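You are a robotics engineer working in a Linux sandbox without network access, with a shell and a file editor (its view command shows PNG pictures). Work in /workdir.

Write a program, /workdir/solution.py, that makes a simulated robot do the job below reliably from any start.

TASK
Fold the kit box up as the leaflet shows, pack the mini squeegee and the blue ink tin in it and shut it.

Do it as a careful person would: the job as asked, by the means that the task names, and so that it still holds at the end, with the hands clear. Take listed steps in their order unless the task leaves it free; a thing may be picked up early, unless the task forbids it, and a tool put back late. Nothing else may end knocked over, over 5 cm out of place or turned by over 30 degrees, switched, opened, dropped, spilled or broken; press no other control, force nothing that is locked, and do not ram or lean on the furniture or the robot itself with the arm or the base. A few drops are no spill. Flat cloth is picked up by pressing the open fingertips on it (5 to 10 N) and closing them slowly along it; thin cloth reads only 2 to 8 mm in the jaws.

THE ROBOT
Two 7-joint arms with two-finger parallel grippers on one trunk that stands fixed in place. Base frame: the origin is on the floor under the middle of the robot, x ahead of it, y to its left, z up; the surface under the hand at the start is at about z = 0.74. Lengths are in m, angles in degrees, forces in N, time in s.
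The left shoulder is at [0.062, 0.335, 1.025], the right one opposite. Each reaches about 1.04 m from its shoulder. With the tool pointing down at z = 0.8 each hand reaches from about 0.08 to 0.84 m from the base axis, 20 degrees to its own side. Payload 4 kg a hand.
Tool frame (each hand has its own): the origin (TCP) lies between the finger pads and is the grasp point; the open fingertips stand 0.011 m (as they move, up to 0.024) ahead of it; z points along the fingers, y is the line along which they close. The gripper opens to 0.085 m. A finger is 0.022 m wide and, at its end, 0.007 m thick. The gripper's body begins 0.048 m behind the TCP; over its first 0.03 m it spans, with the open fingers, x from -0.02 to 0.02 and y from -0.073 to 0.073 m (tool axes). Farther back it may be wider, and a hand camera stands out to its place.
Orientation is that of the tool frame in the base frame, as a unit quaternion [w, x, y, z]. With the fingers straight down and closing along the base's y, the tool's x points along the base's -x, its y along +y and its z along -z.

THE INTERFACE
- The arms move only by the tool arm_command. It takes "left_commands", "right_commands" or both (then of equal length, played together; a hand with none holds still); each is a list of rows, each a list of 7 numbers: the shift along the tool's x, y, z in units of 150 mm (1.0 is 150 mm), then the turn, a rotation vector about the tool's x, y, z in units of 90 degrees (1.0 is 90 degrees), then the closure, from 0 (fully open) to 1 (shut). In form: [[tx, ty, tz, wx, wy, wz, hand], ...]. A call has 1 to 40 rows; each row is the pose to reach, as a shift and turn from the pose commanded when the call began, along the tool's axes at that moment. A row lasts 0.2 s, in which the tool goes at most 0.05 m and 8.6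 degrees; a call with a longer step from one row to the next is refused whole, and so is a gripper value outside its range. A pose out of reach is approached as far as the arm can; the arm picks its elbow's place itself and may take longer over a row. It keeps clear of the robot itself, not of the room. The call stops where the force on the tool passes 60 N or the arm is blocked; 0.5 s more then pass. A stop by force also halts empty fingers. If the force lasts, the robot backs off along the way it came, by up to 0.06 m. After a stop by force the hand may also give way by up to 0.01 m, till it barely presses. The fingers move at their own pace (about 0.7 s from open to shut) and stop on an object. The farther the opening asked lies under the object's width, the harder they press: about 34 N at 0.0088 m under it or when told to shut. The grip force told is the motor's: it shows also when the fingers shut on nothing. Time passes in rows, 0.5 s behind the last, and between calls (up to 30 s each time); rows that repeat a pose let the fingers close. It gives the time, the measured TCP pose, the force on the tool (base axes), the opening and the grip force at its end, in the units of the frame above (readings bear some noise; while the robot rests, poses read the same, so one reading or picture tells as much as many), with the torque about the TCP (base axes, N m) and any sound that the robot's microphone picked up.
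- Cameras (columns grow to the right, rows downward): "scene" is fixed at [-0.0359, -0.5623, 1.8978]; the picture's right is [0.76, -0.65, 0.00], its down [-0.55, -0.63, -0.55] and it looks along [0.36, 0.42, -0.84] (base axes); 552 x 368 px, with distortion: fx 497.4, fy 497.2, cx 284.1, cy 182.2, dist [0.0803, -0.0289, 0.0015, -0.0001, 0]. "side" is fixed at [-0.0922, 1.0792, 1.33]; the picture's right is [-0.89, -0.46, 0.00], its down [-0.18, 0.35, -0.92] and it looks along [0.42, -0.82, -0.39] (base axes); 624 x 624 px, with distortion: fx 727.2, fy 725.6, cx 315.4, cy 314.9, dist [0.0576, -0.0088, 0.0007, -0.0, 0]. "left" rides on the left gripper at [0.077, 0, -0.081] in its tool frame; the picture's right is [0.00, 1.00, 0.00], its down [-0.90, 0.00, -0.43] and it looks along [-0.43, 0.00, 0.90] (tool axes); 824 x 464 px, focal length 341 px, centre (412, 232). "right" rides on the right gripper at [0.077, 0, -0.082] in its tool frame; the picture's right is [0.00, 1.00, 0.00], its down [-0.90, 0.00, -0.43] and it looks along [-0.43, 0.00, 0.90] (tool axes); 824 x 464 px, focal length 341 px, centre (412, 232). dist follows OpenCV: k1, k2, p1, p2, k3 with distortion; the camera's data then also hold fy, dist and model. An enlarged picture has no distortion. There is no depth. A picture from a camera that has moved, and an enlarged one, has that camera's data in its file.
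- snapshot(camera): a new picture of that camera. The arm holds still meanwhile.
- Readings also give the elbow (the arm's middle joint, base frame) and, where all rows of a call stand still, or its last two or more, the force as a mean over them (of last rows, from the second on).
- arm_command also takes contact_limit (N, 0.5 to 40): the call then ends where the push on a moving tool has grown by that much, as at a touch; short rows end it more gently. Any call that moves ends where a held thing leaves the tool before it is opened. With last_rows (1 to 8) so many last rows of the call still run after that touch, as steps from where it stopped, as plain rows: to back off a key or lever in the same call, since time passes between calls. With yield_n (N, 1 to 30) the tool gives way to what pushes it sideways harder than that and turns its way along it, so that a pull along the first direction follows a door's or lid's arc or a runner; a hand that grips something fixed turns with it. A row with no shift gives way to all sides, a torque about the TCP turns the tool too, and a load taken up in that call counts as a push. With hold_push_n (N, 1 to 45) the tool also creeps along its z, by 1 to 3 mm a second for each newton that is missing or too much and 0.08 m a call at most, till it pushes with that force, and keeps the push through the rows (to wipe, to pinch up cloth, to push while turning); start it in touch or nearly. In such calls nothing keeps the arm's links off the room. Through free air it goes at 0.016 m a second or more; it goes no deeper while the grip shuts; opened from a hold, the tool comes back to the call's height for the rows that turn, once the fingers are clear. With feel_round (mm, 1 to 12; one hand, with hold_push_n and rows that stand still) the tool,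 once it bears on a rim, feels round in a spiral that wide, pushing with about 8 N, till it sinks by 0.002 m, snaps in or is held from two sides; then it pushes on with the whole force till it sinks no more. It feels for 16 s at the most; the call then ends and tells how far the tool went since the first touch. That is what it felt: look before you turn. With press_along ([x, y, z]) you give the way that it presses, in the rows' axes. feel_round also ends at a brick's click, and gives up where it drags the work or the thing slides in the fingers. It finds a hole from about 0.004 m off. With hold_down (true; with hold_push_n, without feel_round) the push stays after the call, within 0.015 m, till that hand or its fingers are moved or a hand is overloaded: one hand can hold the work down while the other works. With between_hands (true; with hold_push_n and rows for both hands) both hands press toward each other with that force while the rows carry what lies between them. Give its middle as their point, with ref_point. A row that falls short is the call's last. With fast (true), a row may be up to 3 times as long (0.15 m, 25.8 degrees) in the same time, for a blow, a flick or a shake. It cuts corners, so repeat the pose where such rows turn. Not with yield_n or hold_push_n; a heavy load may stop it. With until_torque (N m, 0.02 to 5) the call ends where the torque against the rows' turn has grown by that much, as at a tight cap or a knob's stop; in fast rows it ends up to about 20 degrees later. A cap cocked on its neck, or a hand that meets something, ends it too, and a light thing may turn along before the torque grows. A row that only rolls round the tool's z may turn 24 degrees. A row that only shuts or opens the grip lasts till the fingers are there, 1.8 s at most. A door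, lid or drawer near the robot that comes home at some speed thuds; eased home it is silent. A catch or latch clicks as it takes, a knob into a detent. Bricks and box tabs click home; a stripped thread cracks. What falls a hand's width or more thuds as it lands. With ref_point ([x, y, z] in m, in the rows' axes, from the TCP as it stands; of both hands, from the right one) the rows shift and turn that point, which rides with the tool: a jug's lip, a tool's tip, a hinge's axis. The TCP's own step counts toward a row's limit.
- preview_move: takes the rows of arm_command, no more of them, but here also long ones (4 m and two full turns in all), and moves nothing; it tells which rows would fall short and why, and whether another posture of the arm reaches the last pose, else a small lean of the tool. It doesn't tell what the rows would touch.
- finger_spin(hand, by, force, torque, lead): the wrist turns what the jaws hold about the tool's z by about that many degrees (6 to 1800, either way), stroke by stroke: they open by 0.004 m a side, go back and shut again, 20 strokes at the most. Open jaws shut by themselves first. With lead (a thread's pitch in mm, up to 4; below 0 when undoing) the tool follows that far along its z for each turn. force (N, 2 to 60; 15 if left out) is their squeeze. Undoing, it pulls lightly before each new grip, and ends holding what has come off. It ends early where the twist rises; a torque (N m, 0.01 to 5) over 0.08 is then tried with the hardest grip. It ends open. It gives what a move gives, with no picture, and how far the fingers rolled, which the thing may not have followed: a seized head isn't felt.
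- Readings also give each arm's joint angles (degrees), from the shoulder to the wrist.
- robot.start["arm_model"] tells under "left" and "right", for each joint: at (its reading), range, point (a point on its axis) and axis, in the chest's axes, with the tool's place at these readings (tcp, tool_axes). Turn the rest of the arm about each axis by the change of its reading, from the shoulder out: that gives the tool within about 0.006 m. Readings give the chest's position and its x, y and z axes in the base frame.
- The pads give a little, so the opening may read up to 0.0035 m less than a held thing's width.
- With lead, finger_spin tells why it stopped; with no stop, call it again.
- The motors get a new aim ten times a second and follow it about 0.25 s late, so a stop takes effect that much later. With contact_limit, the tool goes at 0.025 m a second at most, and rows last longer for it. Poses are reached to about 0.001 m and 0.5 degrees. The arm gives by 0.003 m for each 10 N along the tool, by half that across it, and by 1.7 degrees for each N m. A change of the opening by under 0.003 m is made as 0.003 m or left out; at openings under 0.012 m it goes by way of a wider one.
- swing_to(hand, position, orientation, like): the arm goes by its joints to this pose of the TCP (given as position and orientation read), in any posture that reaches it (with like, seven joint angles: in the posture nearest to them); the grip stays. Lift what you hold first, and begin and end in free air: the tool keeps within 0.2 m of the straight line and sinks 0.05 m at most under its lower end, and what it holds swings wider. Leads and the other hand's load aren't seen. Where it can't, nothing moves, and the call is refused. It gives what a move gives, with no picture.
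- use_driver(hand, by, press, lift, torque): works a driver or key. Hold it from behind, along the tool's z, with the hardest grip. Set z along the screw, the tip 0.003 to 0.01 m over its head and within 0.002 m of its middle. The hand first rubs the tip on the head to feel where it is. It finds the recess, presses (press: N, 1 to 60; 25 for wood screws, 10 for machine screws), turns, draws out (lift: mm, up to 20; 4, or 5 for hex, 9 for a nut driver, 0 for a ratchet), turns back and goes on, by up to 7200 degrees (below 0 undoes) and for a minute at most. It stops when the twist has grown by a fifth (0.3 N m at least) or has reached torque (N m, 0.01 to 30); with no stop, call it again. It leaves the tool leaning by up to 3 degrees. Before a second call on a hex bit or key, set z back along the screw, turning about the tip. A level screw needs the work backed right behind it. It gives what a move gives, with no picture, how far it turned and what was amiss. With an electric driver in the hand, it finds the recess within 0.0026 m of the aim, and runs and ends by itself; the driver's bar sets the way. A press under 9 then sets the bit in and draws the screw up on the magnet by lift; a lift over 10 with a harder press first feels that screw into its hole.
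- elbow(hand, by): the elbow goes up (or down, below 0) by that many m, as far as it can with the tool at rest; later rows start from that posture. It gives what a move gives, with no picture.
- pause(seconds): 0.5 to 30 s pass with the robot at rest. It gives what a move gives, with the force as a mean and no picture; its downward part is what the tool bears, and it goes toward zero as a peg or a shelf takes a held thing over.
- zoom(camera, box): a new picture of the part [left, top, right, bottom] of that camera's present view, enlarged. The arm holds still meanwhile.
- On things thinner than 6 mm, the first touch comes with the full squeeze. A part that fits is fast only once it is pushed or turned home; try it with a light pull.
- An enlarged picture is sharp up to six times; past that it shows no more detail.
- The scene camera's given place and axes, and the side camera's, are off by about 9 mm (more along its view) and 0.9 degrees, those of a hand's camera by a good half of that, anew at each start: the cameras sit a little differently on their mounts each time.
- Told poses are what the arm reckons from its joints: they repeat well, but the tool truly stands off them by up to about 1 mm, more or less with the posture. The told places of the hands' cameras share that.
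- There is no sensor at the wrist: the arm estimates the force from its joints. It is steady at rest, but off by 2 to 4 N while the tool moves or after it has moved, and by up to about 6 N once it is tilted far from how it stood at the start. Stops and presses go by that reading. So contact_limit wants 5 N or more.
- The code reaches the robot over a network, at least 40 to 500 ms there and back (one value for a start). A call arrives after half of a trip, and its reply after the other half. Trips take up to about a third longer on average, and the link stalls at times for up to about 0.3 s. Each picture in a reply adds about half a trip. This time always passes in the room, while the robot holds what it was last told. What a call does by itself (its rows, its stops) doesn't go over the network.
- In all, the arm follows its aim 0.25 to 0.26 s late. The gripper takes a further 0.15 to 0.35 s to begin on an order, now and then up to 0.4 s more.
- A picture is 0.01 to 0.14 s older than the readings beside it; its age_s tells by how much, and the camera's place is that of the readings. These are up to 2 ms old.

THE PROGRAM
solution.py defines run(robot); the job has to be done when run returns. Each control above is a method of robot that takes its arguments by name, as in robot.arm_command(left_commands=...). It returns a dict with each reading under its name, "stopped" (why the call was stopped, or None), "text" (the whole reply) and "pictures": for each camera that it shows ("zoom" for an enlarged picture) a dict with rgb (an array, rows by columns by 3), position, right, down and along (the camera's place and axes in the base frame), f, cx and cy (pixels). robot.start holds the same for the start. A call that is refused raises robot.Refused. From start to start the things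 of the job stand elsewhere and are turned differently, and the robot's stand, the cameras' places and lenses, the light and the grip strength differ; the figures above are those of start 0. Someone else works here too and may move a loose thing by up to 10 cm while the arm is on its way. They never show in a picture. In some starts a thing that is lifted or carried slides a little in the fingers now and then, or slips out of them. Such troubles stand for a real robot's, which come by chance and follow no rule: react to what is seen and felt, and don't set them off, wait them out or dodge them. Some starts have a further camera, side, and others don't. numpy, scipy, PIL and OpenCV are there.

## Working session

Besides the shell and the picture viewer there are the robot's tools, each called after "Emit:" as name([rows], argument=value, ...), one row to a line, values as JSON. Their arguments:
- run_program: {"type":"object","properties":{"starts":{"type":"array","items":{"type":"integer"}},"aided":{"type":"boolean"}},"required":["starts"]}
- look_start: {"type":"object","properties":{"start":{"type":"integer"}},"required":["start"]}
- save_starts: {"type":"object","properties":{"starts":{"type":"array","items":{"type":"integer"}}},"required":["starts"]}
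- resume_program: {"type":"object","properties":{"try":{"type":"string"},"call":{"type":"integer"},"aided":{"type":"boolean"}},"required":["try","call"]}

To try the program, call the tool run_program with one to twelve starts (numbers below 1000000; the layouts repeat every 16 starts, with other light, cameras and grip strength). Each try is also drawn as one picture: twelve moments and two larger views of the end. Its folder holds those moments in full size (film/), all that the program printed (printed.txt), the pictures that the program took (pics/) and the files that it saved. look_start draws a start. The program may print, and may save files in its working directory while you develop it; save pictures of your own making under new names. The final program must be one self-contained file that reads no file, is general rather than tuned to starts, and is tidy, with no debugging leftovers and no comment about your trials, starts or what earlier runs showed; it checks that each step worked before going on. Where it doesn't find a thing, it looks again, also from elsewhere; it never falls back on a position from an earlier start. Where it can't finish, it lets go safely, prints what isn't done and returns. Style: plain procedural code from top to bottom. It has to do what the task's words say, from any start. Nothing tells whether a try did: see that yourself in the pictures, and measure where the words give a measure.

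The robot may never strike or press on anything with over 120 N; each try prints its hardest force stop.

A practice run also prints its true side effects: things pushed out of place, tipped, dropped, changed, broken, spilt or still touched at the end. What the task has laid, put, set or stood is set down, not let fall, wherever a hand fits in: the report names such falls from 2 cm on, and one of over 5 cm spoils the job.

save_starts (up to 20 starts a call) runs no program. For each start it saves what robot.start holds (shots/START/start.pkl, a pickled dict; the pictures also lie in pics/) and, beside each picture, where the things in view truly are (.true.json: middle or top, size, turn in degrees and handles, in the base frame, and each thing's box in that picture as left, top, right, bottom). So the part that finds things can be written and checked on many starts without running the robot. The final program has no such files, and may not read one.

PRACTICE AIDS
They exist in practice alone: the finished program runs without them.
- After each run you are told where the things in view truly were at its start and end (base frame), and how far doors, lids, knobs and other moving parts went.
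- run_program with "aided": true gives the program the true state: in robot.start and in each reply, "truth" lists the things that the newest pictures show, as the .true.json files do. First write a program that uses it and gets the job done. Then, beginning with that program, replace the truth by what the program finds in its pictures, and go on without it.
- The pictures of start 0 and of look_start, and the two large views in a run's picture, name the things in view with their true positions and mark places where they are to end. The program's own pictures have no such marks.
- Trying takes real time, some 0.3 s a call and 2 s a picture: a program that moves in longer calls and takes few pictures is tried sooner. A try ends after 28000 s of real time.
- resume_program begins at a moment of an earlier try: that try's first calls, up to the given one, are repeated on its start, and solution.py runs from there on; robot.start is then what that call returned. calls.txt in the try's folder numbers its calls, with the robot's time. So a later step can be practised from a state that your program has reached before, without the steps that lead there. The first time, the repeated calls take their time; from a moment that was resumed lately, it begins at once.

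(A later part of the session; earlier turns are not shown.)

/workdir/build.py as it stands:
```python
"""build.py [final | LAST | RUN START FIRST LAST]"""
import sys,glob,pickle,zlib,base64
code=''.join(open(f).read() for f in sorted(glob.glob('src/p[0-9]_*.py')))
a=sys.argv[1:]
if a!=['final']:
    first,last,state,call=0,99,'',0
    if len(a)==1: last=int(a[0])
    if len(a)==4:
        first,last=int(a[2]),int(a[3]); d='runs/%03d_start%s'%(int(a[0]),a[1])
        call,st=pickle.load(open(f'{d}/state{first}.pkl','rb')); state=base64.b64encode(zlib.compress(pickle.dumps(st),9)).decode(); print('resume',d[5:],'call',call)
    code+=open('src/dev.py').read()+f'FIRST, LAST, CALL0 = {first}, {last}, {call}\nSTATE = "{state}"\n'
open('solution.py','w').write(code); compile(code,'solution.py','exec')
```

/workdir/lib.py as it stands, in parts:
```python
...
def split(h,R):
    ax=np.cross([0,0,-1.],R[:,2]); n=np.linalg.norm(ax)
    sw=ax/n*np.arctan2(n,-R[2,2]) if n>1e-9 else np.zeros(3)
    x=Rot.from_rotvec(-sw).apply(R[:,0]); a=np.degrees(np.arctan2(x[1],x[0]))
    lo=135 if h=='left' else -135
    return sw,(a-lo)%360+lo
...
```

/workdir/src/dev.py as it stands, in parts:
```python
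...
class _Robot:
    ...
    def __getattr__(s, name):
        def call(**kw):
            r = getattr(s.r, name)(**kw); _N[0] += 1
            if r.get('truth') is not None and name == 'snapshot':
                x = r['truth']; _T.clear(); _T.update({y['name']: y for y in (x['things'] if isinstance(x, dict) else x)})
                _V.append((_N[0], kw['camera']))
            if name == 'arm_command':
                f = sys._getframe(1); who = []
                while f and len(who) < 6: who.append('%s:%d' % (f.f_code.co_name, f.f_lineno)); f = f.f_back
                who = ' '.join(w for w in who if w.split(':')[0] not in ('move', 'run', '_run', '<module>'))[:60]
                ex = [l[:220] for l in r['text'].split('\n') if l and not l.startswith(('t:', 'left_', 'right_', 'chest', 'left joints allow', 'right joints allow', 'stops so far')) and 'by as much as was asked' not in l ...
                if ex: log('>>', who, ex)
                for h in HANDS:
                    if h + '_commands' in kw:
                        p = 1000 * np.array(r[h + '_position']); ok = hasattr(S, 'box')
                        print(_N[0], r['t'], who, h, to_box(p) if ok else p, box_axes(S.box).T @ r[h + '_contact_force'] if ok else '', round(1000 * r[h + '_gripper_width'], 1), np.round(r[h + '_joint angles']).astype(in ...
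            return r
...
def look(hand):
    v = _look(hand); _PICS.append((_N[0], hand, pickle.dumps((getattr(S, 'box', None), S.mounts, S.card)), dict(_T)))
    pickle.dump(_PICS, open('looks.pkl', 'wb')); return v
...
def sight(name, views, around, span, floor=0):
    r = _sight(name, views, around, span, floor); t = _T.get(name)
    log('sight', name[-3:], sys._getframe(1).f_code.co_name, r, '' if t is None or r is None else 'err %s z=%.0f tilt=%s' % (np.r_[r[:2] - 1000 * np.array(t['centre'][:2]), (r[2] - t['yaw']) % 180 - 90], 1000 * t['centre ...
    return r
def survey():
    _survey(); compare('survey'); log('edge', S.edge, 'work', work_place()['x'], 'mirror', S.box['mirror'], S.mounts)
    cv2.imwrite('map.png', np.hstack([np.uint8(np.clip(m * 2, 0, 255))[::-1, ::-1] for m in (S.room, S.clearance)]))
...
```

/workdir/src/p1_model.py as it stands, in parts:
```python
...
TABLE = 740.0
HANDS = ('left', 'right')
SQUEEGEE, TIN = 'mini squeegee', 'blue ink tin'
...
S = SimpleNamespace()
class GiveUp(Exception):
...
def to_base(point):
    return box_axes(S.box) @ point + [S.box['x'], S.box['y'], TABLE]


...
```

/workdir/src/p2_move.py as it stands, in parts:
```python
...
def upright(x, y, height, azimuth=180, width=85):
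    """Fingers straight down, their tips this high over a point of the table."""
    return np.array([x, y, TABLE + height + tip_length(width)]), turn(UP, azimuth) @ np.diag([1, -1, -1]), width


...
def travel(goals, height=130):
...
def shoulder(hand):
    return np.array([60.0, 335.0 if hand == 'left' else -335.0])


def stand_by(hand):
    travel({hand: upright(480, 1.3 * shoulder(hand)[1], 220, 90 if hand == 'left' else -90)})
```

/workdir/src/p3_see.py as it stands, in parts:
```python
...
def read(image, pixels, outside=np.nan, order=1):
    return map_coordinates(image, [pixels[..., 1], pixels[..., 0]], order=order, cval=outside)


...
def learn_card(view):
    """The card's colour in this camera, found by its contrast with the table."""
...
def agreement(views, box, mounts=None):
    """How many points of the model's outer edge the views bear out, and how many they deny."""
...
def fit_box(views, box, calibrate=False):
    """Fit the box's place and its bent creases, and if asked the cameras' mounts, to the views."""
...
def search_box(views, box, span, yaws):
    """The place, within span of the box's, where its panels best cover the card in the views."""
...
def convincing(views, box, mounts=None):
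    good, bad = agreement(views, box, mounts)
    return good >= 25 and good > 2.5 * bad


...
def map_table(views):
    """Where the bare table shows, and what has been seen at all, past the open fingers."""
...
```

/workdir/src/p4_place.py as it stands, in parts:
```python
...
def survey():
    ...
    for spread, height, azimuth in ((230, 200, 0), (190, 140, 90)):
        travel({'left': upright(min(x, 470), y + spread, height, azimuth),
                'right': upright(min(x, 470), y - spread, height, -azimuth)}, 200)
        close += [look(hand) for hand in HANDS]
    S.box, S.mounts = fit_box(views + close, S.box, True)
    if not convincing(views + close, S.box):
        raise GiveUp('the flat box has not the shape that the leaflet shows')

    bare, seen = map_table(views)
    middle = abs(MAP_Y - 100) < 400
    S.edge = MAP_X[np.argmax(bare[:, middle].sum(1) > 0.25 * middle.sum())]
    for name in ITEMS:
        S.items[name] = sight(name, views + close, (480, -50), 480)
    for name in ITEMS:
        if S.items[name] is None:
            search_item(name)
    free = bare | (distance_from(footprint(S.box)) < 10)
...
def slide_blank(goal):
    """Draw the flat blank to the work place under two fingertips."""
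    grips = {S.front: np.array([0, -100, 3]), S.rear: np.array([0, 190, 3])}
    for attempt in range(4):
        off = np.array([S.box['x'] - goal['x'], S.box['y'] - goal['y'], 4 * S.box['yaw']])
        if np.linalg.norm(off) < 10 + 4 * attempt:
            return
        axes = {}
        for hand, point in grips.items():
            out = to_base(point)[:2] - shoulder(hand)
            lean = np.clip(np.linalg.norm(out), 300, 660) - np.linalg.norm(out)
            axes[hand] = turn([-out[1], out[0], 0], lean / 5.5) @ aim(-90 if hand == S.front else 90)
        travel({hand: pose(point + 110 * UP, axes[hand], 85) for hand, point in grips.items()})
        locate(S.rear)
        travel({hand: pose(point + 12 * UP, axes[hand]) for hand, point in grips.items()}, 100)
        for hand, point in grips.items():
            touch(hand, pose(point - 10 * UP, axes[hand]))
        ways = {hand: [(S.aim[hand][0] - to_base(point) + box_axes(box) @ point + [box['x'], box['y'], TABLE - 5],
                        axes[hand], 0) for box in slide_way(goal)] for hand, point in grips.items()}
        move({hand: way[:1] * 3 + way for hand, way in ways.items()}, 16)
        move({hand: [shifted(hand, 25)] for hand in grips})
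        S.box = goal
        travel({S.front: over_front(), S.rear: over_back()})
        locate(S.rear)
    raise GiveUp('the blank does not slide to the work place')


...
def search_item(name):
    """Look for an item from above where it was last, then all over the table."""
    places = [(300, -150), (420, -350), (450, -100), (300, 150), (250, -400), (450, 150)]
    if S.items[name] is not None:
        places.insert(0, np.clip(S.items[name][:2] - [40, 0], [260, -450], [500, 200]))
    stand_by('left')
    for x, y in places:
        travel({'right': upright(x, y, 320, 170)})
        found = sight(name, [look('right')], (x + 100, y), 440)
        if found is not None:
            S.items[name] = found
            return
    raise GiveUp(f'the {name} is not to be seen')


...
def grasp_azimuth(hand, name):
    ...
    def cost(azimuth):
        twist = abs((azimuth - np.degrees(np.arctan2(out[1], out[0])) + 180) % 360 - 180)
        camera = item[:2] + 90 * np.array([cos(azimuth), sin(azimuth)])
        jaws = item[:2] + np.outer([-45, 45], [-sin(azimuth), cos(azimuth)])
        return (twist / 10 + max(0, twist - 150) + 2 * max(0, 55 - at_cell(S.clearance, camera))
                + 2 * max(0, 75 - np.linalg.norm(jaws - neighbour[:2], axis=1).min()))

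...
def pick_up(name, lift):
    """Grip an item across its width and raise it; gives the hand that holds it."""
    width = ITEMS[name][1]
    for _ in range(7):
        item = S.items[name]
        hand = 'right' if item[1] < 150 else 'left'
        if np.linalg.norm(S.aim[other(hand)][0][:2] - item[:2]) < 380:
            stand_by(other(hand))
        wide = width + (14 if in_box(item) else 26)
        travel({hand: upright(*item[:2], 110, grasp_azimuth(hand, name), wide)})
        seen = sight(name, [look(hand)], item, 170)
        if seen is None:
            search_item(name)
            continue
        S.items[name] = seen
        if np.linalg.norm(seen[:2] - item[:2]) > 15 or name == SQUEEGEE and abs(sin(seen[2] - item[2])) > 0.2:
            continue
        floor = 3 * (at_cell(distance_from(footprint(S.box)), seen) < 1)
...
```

Emit:
run_program(starts=[9], aided=true)

```text
start 9: the program ran to its end; ended at 95 s after 49 calls; force stops 0; side effects: none; picture: runs/030_start9/film.png
truly, at the start (base frame, m): kit box middle [0.406, 0.149, 0.741], turned -2.0 degrees; mini squeegee middle [0.358, -0.235, 0.748], turned -66.0 degrees; kit box inside top [0.406, 0.151, 0.743], turned -2.0 degrees; blue ink tin middle [0.601, -0.171, 0.748], turned -118.0 degrees; kit box right lid wing middle [0.518, 0.344, 0.741], turned to 0.0 degrees (shut 90.0, open 0.0); kit box right back ear middle [0.526, 0.242, 0.741], turned to 0.0 degrees (shut 90.0, open 0.0); kit box lid middle [0.415, 0.345, 0.741], turned to -0.0 degrees (shut 90.0, open 0.0); kit box back wall middle [0.411, 0.25, 0.741], turned to -0.0 degrees (shut 90.0, open 0.0); kit box right side middle [0.522, 0.144, 0.741], turned to -0.0 degrees (shut 90.0, open 0.0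); kit box lid flap middle [0.418, 0.436, 0.741], turned to -0.0 degrees (shut 90.0, open 0.0); kit box left lid wing middle [0.311, 0.353, 0.741], turned to 0.0 degrees (shut 90.0, open 0.0); kit box left back ear middle [0.295, 0.252, 0.741], turned to 0.0 degrees (shut 90.0, open 0.0); box leaflet middle [0.751, 0.099, 0.873], turned -85.0 degrees; kit box right front ear middle [0.518, 0.047, 0.741], turned to -0.0 degrees (shut 90.0, open 0.0); kit box inner wall middle [0.4, -0.016, 0.741], turned to -0.0 degrees (shut 90.0, open 0.0); kit box left side middle [0.291, 0.154, 0.741], turned to -0.0 degrees (shut 90.0, open 0.0)
truly, at the end (base frame, m): kit box middle [0.415, 0.126, 0.741], turned -2.0 degrees; mini squeegee middle [0.358, -0.235, 0.748], turned -66.0 degrees; kit box inside top [0.416, 0.128, 0.743], turned -2.0 degrees; blue ink tin middle [0.601, -0.171, 0.748], turned -118.0 degrees; kit box back wall middle [0.419, 0.227, 0.742], turned to 0.0 degrees (shut 90.0, open 0.0); kit box left back ear middle [0.303, 0.227, 0.742], turned to 0.2 degrees (shut 90.0, open 0.0); kit box right back ear middle [0.534, 0.22, 0.742], turned to 0.2 degrees (shut 90.0, open 0.0); kit box left side middle [0.3, 0.13, 0.742], turned to 0.2 degrees (shut 90.0, open 0.0); kit box right side middle [0.531, 0.122, 0.742], turned to 0.2 degrees (shut 90.0, open 0.0); kit box lid middle [0.422, 0.322, 0.742], turned to -0.0 degrees (shut 90.0, open 0.0); kit box front wall middle [0.412, 0.025, 0.741], turned to -0.0 degrees (shut 90.0, open 0.0); kit box left lid wing middle [0.319, 0.329, 0.742], turned to 0.2 degrees (shut 90.0, open 0.0); kit box right lid wing middle [0.526, 0.322, 0.742], turned to 0.2 degrees (shut 90.0, open 0.0); kit box wall top middle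 [0.411, -0.007, 0.741], turned to 0.0 degrees (shut 90.0, open 0.0); kit box left front ear middle [0.297, 0.032, 0.742], turned to -0.0 degrees (shut 90.0, open 0.0); kit box right front ear middle [0.528, 0.024, 0.742], turned to -0.0 degrees (shut 90.0, open 0.0)
truly, parts that move: kit box right lid wing turns from 90 (shut) to 0 (open) degrees: 0 at the start, 0 to 0.2 on the way, 0.2 at the end; kit box right back ear turns from 90 (shut) to 0 (open) degrees: 0 at the start, 0 to 0.2 on the way, 0.2 at the end; kit box lid turns from 90 (shut) to 0 (open) degrees: -0 at the start, -0.2 to -0 on the way, -0 at the end; kit box back wall turns from 90 (shut) to 0 (open) degrees: -0 at the start, -0 to 0.2 on the way, 0 at the end; kit box right side turns from 90 (shut) to 0 (open) degrees: -0 at the start, -0 to 0.2 on the way, 0.2 at the end; kit box lid flap turns from 90 (shut) to 0 (open) degrees: -0 at the start, -0 to -0 on the way, 0 at the end; kit box left lid wing turns from 90 (shut) to 0 (open) degrees: 0 at the start, 0 to 0.2 on the way, 0.2 at the end; kit box left back ear turns from 90 (shut) to 0 (open) degrees: 0 at the start, 0 to 0.2 on the way, 0.2 at the end
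5 12 0 0 -90 moved [ 3. 24.  0.] [-2.8  2.4 10.9] [ 0.6 -4.8  8.3]
5 2 0 0 -90 moved [ 1. 31.  0.] [-2.   0.7 12.1] [-0.7  6.4 10.7]
1.5 6 0 0 -90 moved [ 1. 21.  0.] [ 0.3 -1.1  4.5] [ 1.  -2.9  5.7]
14 6 0 0 -90 moved [ 2. 38.  0.] [-6.8  3.8 33.9] [ 0.7 14.8 30.1]
5 6 70 0 0 moved [ 1. 25.  0.] [-1.8 -0.3 10.3] [ 0.4 -3.6  7.6]
5 6 0 30 -90 moved [ 2. 35.  0.] [-1.8  0.8 11.4] [ 0.2  7.7 10.1]
5 6 0 30 0 moved [-1. 30.  0.] [ 1.   0.2 11.2] [ 0.7 -5.7  9.7]
5 6 60 -35 0 moved [ 0. 19.  0.] [-0.6 -1.8  6.1] [-0.6  1.6  4.5]
```

```bash
cd /workdir && python3 - <<'E'
s=open('src/p4_place.py').read()
a=s.index("def survey"); b=s.index("    bare, seen = map_table")
s=s[:a]+'''def look_from(hand, x, y, height):
    """A view from above, the camera on the hand's outer side."""
    travel({hand: upright(x, y, height, 90 if hand == 'left' else -90)})
    return look(hand)


def find_blank(views):
    for view in views:
        learn_card(view)
    if len(S.card) < 2:
        return False
    starts = [search_box(views, dict(x=460, y=150, yaw=0, mirror=mirror), 264, np.arange(-90, 90, 6))
              for mirror in (1, -1)]
    fits = [fit_box(views, start, True) for start in starts]
    S.box, mounts = max(fits, key=lambda fit: np.subtract(*agreement(views, *fit)))
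    return convincing(views, S.box, mounts)


def survey():
    """Find the blank, the items, the table's edge and what stands behind; calibrate both cameras."""
    travel({'left': upright(490, 380, 300, 90), 'right': upright(490, -350, 300, -90)})
    views = [look('left'), look('right'), look_from('right', 480, -70, 300)]
    if not find_blank(views):
        views += [look_from('left', 500, 560, 320), look_from('right', 460, 100, 320)]
        if not find_blank(views):
            raise GiveUp('the flat box is not to be seen')

    y = to_base([0, 58, 0])[1]
    close = []
    for spread, height, azimuth in ((210, 190, 0), (190, 140, 90)):
        travel({'left': upright(460, y + spread, height, azimuth),
                'right': upright(460, y - spread, height, -azimuth)}, 190)
        close += [look(hand) for hand in HANDS]
    S.box, S.mounts = fit_box(views + close, S.box, True)
    if not convincing(views + close, S.box):
        raise GiveUp('the flat box has not the shape that the leaflet shows')

'''+s[b:]
s=s.replace("bare, seen = map_table(views)","bare, seen = map_table(views + close)")
s=s.replace("[box['x'], box['y'], TABLE - 5]","[box['x'], box['y'], TABLE - 12]")
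a=s.index("    places = [(300, -150)"); b=s.index("        if found is not None")
s=s[:a]+'''    places = [(480, -200), (480, -400), (480, 0), (400, -100), (580, -300), (450, 150)]
    if S.items[name] is not None:
        places.insert(0, np.clip(S.items[name][:2] - [0, 40], [450, -450], [550, 150]))
    stand_by('left')
    for x, y in places:
        found = sight(name, [look_from('right', x, y, 280)], (x, y + 100), 400)
'''+s[b:]
s=s.replace("hand = 'right' if item[1] < 150 else 'left'","hand = 'right' if 246 < np.linalg.norm(item[:2] - shoulder('right')) < 690 else 'left'")
s=s.replace("return (twist / 10 + max(0, twist - 150)","return (twist / 10 + max(0, twist - 130)")
s=s.replace("upright(*item[:2], 110, grasp","upright(*item[:2], 100, grasp")
open('src/p4_place.py','w').write(s)
s=open('src/dev.py').read()
s=s.replace("'' if t is None or r is None else 'err %s z=%.0f tilt=%s' % (np.r_[r[:2] - 1000 * np.array(t['centre'][:2]), (r[2] - t['yaw']) % 180 - 90]","'' if t is None or r is None else 'err %s z=%.0f tilt=%s' % (np.r_[r[:2] - 1000 * np.array(t['centre'][:2]), (name != TIN) * ((r[2] - t['yaw'] + 90) % 180 - 90)]")
s=s.replace("who = ' '.join(w for w in who if w.split(':')[0] not in ('move', 'run', '_run', '<module>'))[:60]","who = ' '.join(w for w in who if w.split(':')[0] not in ('move', 'run', '_run', '<module>', 'go', 'prepare', '_run_code'))[:44]")
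s=s.replace("l[:220]","l.replace('out of reach, approached as far as the arm can','OOR')[:150]")
open('src/dev.py','w').write(s)
E
python3 build.py 99
```

```text
(no output)
```

Emit:
run_program(starts=[4,6], aided=true)

```text
start 4: the program ran to its end; ended at 138 s after 57 calls; force stops 1, the hardest at 60 N; side effects: none; picture: runs/031_start4/film.png
truly, at the start (base frame, m): kit box middle [0.39, 0.287, 0.741], turned 28.0 degrees; mini squeegee middle [0.497, 0.011, 0.748], turned 145.0 degrees; kit box inside top [0.389, 0.288, 0.743], turned 28.0 degrees; blue ink tin middle [0.28, -0.041, 0.748], turned 1.0 degrees; kit box right back ear middle [0.447, 0.427, 0.741], turned to 0.0 degrees (shut 90.0, open 0.0); kit box right lid wing middle [0.388, 0.512, 0.741], turned to 0.0 degrees (shut 90.0, open 0.0); kit box right side middle [0.492, 0.341, 0.741], turned to -0.0 degrees (shut 90.0, open 0.0); kit box back wall middle [0.343, 0.376, 0.741], turned to -0.0 degrees (shut 90.0, open 0.0); kit box lid middle [0.298, 0.46, 0.741], turned to -0.0 degrees (shut 90.0, open 0.0); kit box lid flap middle [0.256, 0.54, 0.741], turned to 0.0 degrees (shut 90.0, open 0.0); kit box right front ear middle [0.538, 0.255, 0.741], turned to -0.0 degrees (shut 90.0, open 0.0); lid middle [0.83, -0.3, 0.821], turned -85.0 degrees; kit box left lid wing middle [0.205, 0.414, 0.741], turned to 0.0 degrees (shut 90.0, open 0.0); kit box left back ear middle [0.243, 0.319, 0.741], turned to 0.0 degrees (shut 90.0, open 0.0); kit box front wall middle [0.437, 0.198, 0.741], turned to -0.0 degrees (shut 90.0, open 0.0); box leaflet middle [0.786, 0.313, 0.873], turned -84.0 degrees
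truly, at the end (base frame, m): kit box middle [0.4, 0.292, 0.742], turned 24.0 degrees; mini squeegee middle [0.686, -0.153, 0.748], turned 180.0 degrees; kit box inside top [0.4, 0.294, 0.743], turned 24.0 degrees; blue ink tin middle [0.306, -0.185, 0.748], turned -60.0 degrees; kit box right back ear middle [0.466, 0.428, 0.742], turned to 0.0 degrees (shut 90.0, open 0.0); kit box right side middle [0.506, 0.339, 0.742], turned to 0.0 degrees (shut 90.0, open 0.0); kit box right lid wing middle [0.413, 0.517, 0.742], turned to 0.6 degrees (shut 90.0, open 0.0); kit box back wall middle [0.359, 0.384, 0.741], turned to 0.0 degrees (shut 90.0, open 0.0); kit box lid middle [0.32, 0.471, 0.741], turned to 0.0 degrees (shut 90.0, open 0.0); kit box right front ear middle [0.546, 0.25, 0.742], turned to 0.1 degrees (shut 90.0, open 0.0); kit box lid flap middle [0.283, 0.554, 0.742], turned to 0.7 degrees (shut 90.0, open 0.0); kit box front wall middle [0.442, 0.2, 0.742], turned to -0.1 degrees (shut 90.0, open 0.0); kit box left back ear middle [0.255, 0.334, 0.742], turned to 0.0 degrees (shut 90.0, open 0.0); kit box left lid wing middle [0.224, 0.432, 0.742], turned to 1.4 degrees (shut 90.0, open 0.0); kit box left side middle [0.295, 0.245, 0.742], turned to 0.2 degrees (shut 90.0, open 0.0); kit box wall top middle [0.455, 0.171, 0.742], turned to 0.2 degrees (shut 90.0, open 0.0)
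truly, parts that move: kit box right back ear turns from 90 (shut) to 0 (open) degrees: 0 at the start, 0 to 0 on the way, 0 at the end; kit box right lid wing turns from 90 (shut) to 0 (open) degrees: 0 at the start, 0 to 0.6 on the way, 0.6 at the end; kit box right side turns from 90 (shut) to 0 (open) degrees: -0 at the start, -0 to -0 on the way, 0 at the end; kit box back wall turns from 90 (shut) to 0 (open) degrees: -0 at the start, -0.3 to -0 on the way, 0 at the end; kit box lid turns from 90 (shut) to 0 (open) degrees: -0 at the start, -0 to 0.3 on the way, 0 at the end; kit box lid flap turns from 90 (shut) to 0 (open) degrees: 0 at the start, 0 to 0.7 on the way, 0.7 at the end; kit box right front ear turns from 90 (shut) to 0 (open) degrees: -0 at the start, -0 to 0.1 on the way, 0.1 at the end; kit box left lid wing turns from 90 (shut) to 0 (open) degrees: 0 at the start, 0 to 1.4 on the way, 1.4 at the end
Stopped: stopped in row 8 (left hand): the force on the tool passed its limit at 60 N (the readings are from after the stop); the commanded pose is now the measured one. Not done: finding the things and making room; raising the sides; folding the ears in; locking the front wall; raising the wings; raising the flap; packing the squeegee and the tin; shutting the lid.

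start 6: the program crashed; ended at 918 s after 1008 calls; force stops 0; side effects: none; picture: runs/031_start6/film.png
truly, at the start (base frame, m): kit box middle [0.435, 0.26, 0.741], turned 140.0 degrees; mini squeegee middle [0.245, -0.172, 0.748], turned -110.0 degrees; kit box inside top [0.434, 0.259, 0.743], turned 140.0 degrees; blue ink tin middle [0.381, -0.071, 0.748], turned 98.0 degrees; kit box inner wall middle [0.541, 0.387, 0.741], turned to -0.0 degrees (shut 90.0, open 0.0); kit box right front ear middle [0.409, 0.409, 0.741], turned to -0.0 degrees (shut 90.0, open 0.0); kit box wall top middle [0.521, 0.362, 0.741], turned to -0.0 degrees (shut 90.0, open 0.0); kit box front wall middle [0.5, 0.338, 0.741], turned to -0.0 degrees (shut 90.0, open 0.0); kit box right side middle [0.346, 0.335, 0.741], turned to -0.0 degrees (shut 90.0, open 0.0); kit box left lid wing middle [0.386, 0.041, 0.741], turned to 0.0 degrees (shut 90.0, open 0.0); kit box left front ear middle [0.586, 0.261, 0.741], turned to -0.0 degrees (shut 90.0, open 0.0); kit box left back ear middle [0.46, 0.111, 0.741], turned to 0.0 degrees (shut 90.0, open 0.0); kit box left side middle [0.523, 0.186, 0.741], turned to -0.0 degrees (shut 90.0, open 0.0); kit box right back ear middle [0.284, 0.26, 0.741], turned to 0.0 degrees (shut 90.0, open 0.0); box leaflet middle [0.744, 0.209, 0.873], turned -90.0 degrees; kit box back wall middle [0.37, 0.183, 0.741], turned to -0.0 degrees (shut 90.0, open 0.0)
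truly, at the end (base frame, m): kit box middle [0.435, 0.26, 0.741], turned 140.0 degrees; mini squeegee middle [0.245, -0.172, 0.748], turned -110.0 degrees; kit box inside top [0.434, 0.259, 0.743], turned 140.0 degrees; blue ink tin middle [0.236, -0.059, 0.748], turned 52.0 degrees; kit box right front ear middle [0.409, 0.409, 0.741], turned to -0.0 degrees (shut 90.0, open 0.0); kit box right side middle [0.346, 0.335, 0.741], turned to -0.0 degrees (shut 90.0, open 0.0); kit box lid flap middle [0.25, 0.041, 0.741], turned to -0.0 degrees (shut 90.0, open 0.0); kit box lid middle [0.308, 0.11, 0.741], turned to 0.0 degrees (shut 90.0, open 0.0); kit box left lid wing middle [0.386, 0.041, 0.741], turned to 0.0 degrees (shut 90.0, open 0.0); kit box right back ear middle [0.284, 0.26, 0.741], turned to 0.0 degrees (shut 90.0, open 0.0); kit box front wall middle [0.5, 0.338, 0.741], turned to -0.0 degrees (shut 90.0, open 0.0); kit box wall top middle [0.521, 0.362, 0.741], turned to -0.0 degrees (shut 90.0, open 0.0); kit box inner wall middle [0.541, 0.387, 0.741], turned to -0.0 degrees (shut 90.0, open 0.0); kit box right lid wing middle [0.227, 0.175, 0.741], turned to 0.0 degrees (shut 90.0, open 0.0); kit box back wall middle [0.37, 0.183, 0.741], turned to -0.0 degrees (shut 90.0, open 0.0); kit box left back ear middle [0.46, 0.111, 0.741], turned to 0.0 degrees (shut 90.0, open 0.0)
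truly, parts that move: kit box inner wall turns from 90 (shut) to 0 (open) degrees: -0 at the start, -0 to -0 on the way, -0 at the end; kit box right front ear turns from 90 (shut) to 0 (open) degrees: -0 at the start, -0 to -0 on the way, -0 at the end; kit box wall top turns from 90 (shut) to 0 (open) degrees: -0 at the start, -0 to -0 on the way, -0 at the end; kit box front wall turns from 90 (shut) to 0 (open) degrees: -0 at the start, -0 to -0 on the way, -0 at the end; kit box right side turns from 90 (shut) to 0 (open) degrees: -0 at the start, -0 to -0 on the way, -0 at the end; kit box left lid wing turns from 90 (shut) to 0 (open) degrees: 0 at the start, 0 to 0 on the way, 0 at the end; kit box left front ear turns from 90 (shut) to 0 (open) degrees: -0 at the start, -0 to -0 on the way, -0 at the end; kit box left back ear turns from 90 (shut) to 0 (open) degrees: 0 at the start, 0 to 0 on the way, 0 at the end
ed'] or '')[-0:50], file=_CALLS, flush=True)
    ~~~~~^^^^^^^^^^^^^^^^^^^^^^^^^^^^^^^^^^^^^^^^^^^^^^^^^^^^^^^^^^^^^^^^^^^^^^^^^^^^^^^^^^^^^^^^^^^^^^^^^^^^^^^^^^^^^^^^^^^^^^^^^^^^^^^^^^^^^^^^^^^^^^^^^^^^^^^^^^^^^^^^^^^^^^^^^^^^^^^^^^^^^^^^^^^^^^^^^^^^^^^^^^^^^^^^^^^^^^^^^^^^^^^^^^^^^^^^^^^^^^^^^^^^^^^^
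    return array2string(a, max_line_width, precision, suppress_small, ' ', "")
    return _array2string(a, options, separator, prefix)
    return f(self, *args, **kwargs)
    format_function = _get_format_function(data, **options)
    return formatdict['float']()
           ~~~~~~~~~~~~~~~~~~~^^
    'float': lambda: FloatingFormat(
                     ~~~~~~~~~~~~~~^
        data, precision, floatmode, suppress, sign, legacy=legacy),
        ^^^^^^^^^^^^^^^^^^^^^^^^^^^^^^^^^^^^^^^^^^^^^^^^^^^^^^^^^^
    self.fillFormat(data)
    ~~~~~~~~~~~~~~~^^^^^^
    max_val = np.max(abs_non_zero)
    return _wrapreduction(a, np.maximum, 'max', axis, None, out,
                          keepdims=keepdims, initial=initial, where=where)
RecursionError: maximum recursion depth exceeded
```

```bash
cd /workdir && cat src/p1_model.py src/p2_move.py
```

```text
"""Fold the kit box, pack the mini squeegee and the blue ink tin, and shut the lid.

Lengths are in mm, angles in degrees, forces in N. Most moves are given in the box's frame:
u across the box and away from the robot, v from the front wall toward the lid, w up from the
table. The frame is mirrored where the lid lies to the right, so the same moves serve both ways.
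"""
from types import SimpleNamespace

import cv2
import numpy as np
from scipy.ndimage import map_coordinates
from scipy.optimize import least_squares
from scipy.spatial.transform import Rotation

TABLE = 740.0
HANDS = ('left', 'right')
SQUEEGEE, TIN = 'mini squeegee', 'blue ink tin'
ITEMS = {SQUEEGEE: (90, 42, 16), TIN: (52, 52, 17)}
UP = np.array([0.0, 0.0, 1.0])
S = SimpleNamespace()


class GiveUp(Exception):
    pass


def cos(angle):
    return np.cos(np.radians(angle))


def sin(angle):
    return np.sin(np.radians(angle))


def unit(vector):
    vector = np.asarray(vector, float)
    return vector / np.maximum(np.linalg.norm(vector, axis=-1, keepdims=True), 1e-9)


def turn(axis, angle):
    return Rotation.from_rotvec(unit(axis) * np.radians(angle)).as_matrix()


# ---------------------------------------------------------------- the box

def band(half, v0, v1):
    return [(-half, v0), (half, v0), (half, v1), (-half, v1)]


def box_panels():
    """Each panel of the flat blank: its parent, a point of its crease, its way out, its outline."""
    tabs = [(80.3, -192.8), (63, -192.8), (63, -195.8), (31, -195.8), (31, -192.8)]
    panels = {
        'base': (None, (0, 0), (1, 0), band(86.4, -71.6, 71.6)),
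        'front': ('base', (0, -71.6), (0, -1), band(86.5, -71.6, -129.9)),
        'top': ('front', (0, -129.9), (0, -1), band(85.5, -129.9, -136.6)),
        'inner': ('top', (0, -136.6), (0, -1),
                  [(-85, -136.6), (85, -136.6)] + tabs + [(-u, v) for u, v in tabs[::-1]]),
        'back': ('base', (0, 71.6), (0, 1), band(85.8, 71.6, 129.6)),
        'lid': ('back', (0, 129.6), (0, 1), band(82, 129.6, 262.6)),
        'flap': ('lid', (0, 262.6), (0, 1), [(-77.3, 262.6), (77.3, 262.6), (65, 312), (-65, 312)]),
    }
    side = [(86.4, -68.3), (144.3, -68.3), (144.3, 68.3), (86.4, 68.3)]
    ear = [(89, 68.3), (142.6, 68.3), (142.6, 108), (132.5, 127.8), (89, 127.8)]
    wing = [(82, 134.5), (91, 137), (102, 144.5), (113, 156.5), (122.5, 171.5), (131.6, 191), (131.6, 236.5), (82, 255.8)]
    for s in (-1, 1):
        panels['side', s] = ('base', (s * 86.4, 0), (s, 0), [(s * u, v) for u, v in side])
        panels['wing', s] = ('lid', (s * 82, 0), (s, 0), [(s * u, v) for u, v in wing])
        for t in (-1, 1):
            panels['ear', s, t] = (('side', s), (0, t * 68.3), (0, t), [(s * u, t * v) for u, v in ear])
    return panels


PANELS = box_panels()


def outline_samples():
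    """Points along all panel edges in the middle of the card: panel numbers, points, directions."""
    owners, points, ways = [], [], []
    for number, (_, _, _, outline) in enumerate(PANELS.values()):
        corners = np.array([(u, v, 1.5) for u, v in outline])
        for a, b in zip(corners, np.roll(corners, -1, 0)):
            count = int(np.linalg.norm(b - a) / 6)
            for k in range(count):
                owners.append(number)
                points.append(a + (b - a) * (k + 0.5) / count)
                ways.append(unit(b - a))
    return np.array(owners), np.array(points), np.array(ways)


OWNERS, SAMPLES, WAYS = outline_samples()


def box_axes(box):
    return turn(UP, box['yaw']) @ np.diag([1, box['mirror'], 1])


def panel_places(box):
    """For each panel, the turn and shift from the flat blank to the base frame."""
    places = {None: (box_axes(box), np.array([box['x'], box['y'], TABLE]))}
    for name, (parent, crease, out, _) in PANELS.items():
        axes, origin = places[parent]
        if box.get(name):
            fold, pivot = turn([out[1], -out[0], 0], box[name]), np.array([*crease, 1.5])
            axes, origin = axes @ fold, axes @ (pivot - fold @ pivot) + origin
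        places[name] = (axes, origin)
    return [places[name] for name in PANELS]


def placed(box, owners, points):
    axes, origins = map(np.array, zip(*panel_places(box)))
    return np.einsum('nij,nj->ni', axes[owners], points) + origins[owners]


def panel_faces(box):
    """Both faces of every panel as polygons in the base frame."""
    return [np.array([(u, v, w) for u, v in panel[3]]) @ axes.T + origin
            for panel, (axes, origin) in zip(PANELS.values(), panel_places(box)) for w in (0, 1.5, 3)]


def to_base(point):
    return box_axes(S.box) @ point + [S.box['x'], S.box['y'], TABLE]


def to_box(point):
    return box_axes(S.box).T @ (point - np.array([S.box['x'], S.box['y'], TABLE]))


# ---------------------------------------------------------------- moving
# A pose is (TCP position, tool axes, opening).

def tool(hand):
    w, x, y, z = S.reply[hand + '_orientation']
    return 1000 * np.array(S.reply[hand + '_position']), Rotation.from_quat([x, y, z, w]).as_matrix()


def opening(hand):
    return 1000 * S.reply[hand + '_gripper_width']


def force(hand):
    return box_axes(S.box).T @ S.reply[hand + '_contact_force']


def other(hand):
    return 'left' if hand == 'right' else 'right'


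def tip_length(width):
    """How far the fingertips stand ahead of the TCP at this opening."""
    return np.sqrt(57 ** 2 - (width / 2 - 5) ** 2) - 33.3


def aim(azimuth, lean_u=0, lean_v=0):
    """Tool axes: the camera toward azimuth (from u toward v), the wrist leaning toward u and v."""
    z = box_axes(S.box) @ -unit([sin(lean_u) / cos(lean_u), sin(lean_v) / cos(lean_v), 1])
    y = unit(np.cross(z, box_axes(S.box) @ [cos(azimuth), sin(azimuth), 0]))
    return np.c_[np.cross(y, z), y, z]


def tip_offset(axes, width, finger, depth=0, back=0):
    side = np.sign(axes[:, 1] @ box_axes(S.box) @ [*finger, 0])
    return axes @ [0, side * (width / 2 + depth), tip_length(width) - back]


def pose(point, axes, width=0, finger=(0, 0), depth=0, back=0):
    """The pose that puts a fingertip on a point of the box's frame.

    finger picks the finger on that side (the middle between both if left out); the point lies
    depth behind its pad's face and back up the finger.
    """
    return to_base(point) - tip_offset(axes, width, finger, depth, back), axes, width


def fingertip(hand, width=0, finger=(0, 0)):
    position, axes = tool(hand)
    return to_box(position + tip_offset(axes, width, finger))


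def upright(x, y, height, azimuth=180, width=85):
    """Fingers straight down, their tips this high over a point of the table."""
    return np.array([x, y, TABLE + height + tip_length(width)]), turn(UP, azimuth) @ np.diag([1, -1, -1]), width


def settle(hand):
    S.aim[hand] = (*tool(hand), S.aim[hand][2])


def shifted(hand, rise=0, width=None):
    position, axes, present = S.aim[hand]
    return position + rise * UP, axes, present if width is None else width


def small_steps(start, way, step, twist):
    path = []
    for (p0, axes0, _), (p1, axes1, width) in zip([start] + way, way):
        spin = Rotation.from_matrix(axes0.T @ axes1).as_rotvec()
        count = int(np.ceil(max(np.linalg.norm(p1 - p0) / step, np.degrees(np.linalg.norm(spin)) / twist, 1)))
        path += [(p0 + (p1 - p0) * k, axes0 @ Rotation.from_rotvec(spin * k).as_matrix(), width)
                 for k in np.arange(1, count + 1) / count]
    return path


def row(start, goal):
    shift = start[1].T @ (goal[0] - start[0]) / 150
    spin = Rotation.from_matrix(start[1].T @ goal[1]).as_rotvec() / (np.pi / 2)
    return [float(value) for value in (*shift, *spin, np.clip(1 - goal[2] / 85, 0, 1))]


def move(ways, step=40, twist=8, **options):
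    """Take each hand through its list of poses. True if a touch or a lost load stopped it."""
    paths = {hand: small_steps(S.aim[hand], way, step, twist) for hand, way in ways.items()}
    length = max(len(path) for path in paths.values())
    for first in range(0, length, 40):
        parts = {hand: (path + path[-1:] * (length - len(path)))[first:first + 40] for hand, path in paths.items()}
        S.reply = S.robot.arm_command(**options, **{
            hand + '_commands': [row(S.aim[hand], goal) for goal in part] for hand, part in parts.items()})
        stop, short = S.reply['stopped'], 'out of reach' in S.reply['text']
        S.clicks += sum(line.count('click') for line in S.reply['text'].splitlines() if 'heard' in line)
        for hand, part in parts.items():
            S.aim[hand] = part[-1]
            if stop or short or 'hold_push_n' in options:
                settle(hand)
        if stop and 'contact_limit' not in options and 'left the tool' not in stop:
            raise GiveUp(stop)
        if stop:
            return True
        if short and first + 40 < length:
            return move({hand: path[first + 40:] or path[-1:] for hand, path in paths.items()}, step, twist, **options)
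    return False


def touch(hand, goal, limit=6, step=3):
    return move({hand: [goal]}, step, contact_limit=limit)


def wait(seconds):
    S.reply = S.robot.pause(seconds=seconds)


def swing_and_roll(hand, axes):
    """Split tool axes into a lean and an azimuth inside the range of that wrist."""
    lean = unit(np.cross(-UP, axes[:, 2])) * np.arccos(np.clip(-axes[2, 2], -1, 1))
    x = Rotation.from_rotvec(-lean).apply(axes[:, 0])
    lowest = 135 if hand == 'left' else -135
    return lean, (np.degrees(np.arctan2(x[1], x[0])) - lowest) % 360 + lowest


def way_over(hand, goal, height):
    """Up to the height, across while the wrist turns, and down to the goal."""
    start = S.aim[hand]
    a, b = [np.r_[end[0][:2], max(end[0][2], TABLE + height + 24)] for end in (start, goal)]
    (lean0, roll0), (lean1, roll1) = swing_and_roll(hand, start[1]), swing_and_roll(hand, goal[1])
    turning = abs(roll1 - roll0) + np.degrees(np.linalg.norm(lean1 - lean0))
    count = int(np.ceil(max(np.linalg.norm(b - a) / 40, turning / 8, 3)))
    across = [(a + (b - a) * k, Rotation.from_rotvec(lean0 + (lean1 - lean0) * k).as_matrix()
               @ upright(0, 0, 0, roll0 + (roll1 - roll0) * k)[1], goal[2]) for k in np.arange(1, count + 1) / count]
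    return [(a, start[1], start[2])] + across + [goal]


def let_go(hand):
    """Lift a hand that holds the card down."""
    if hand in S.pressing:
        S.pressing.remove(hand)
        if move({hand: [shifted(hand, 30)]}):
            move({hand: [shifted(hand, 30)]})
        settle(hand)


def travel(goals, height=130):
    for hand in goals:
        let_go(hand)
        if np.linalg.norm(tool(hand)[0] - S.aim[hand][0]) > 2.5:
            settle(hand)
    for _ in range(3):
        if not move({hand: way_over(hand, goal, height) for hand, goal in goals.items()}):
            return


def press_down(hand, push):
    """Bear down where the hand touches, and keep the push while the other hand works."""
    down = [float(value) for value in -S.aim[hand][1].T @ UP]
    move({hand: [S.aim[hand]] * 5}, hold_push_n=push, hold_down=True, press_along=down)
    S.pressing.add(hand)


def shoulder(hand):
    return np.array([60.0, 335.0 if hand == 'left' else -335.0])


def stand_by(hand):
    travel({hand: upright(480, 1.3 * shoulder(hand)[1], 220, 90 if hand == 'left' else -90)})
```

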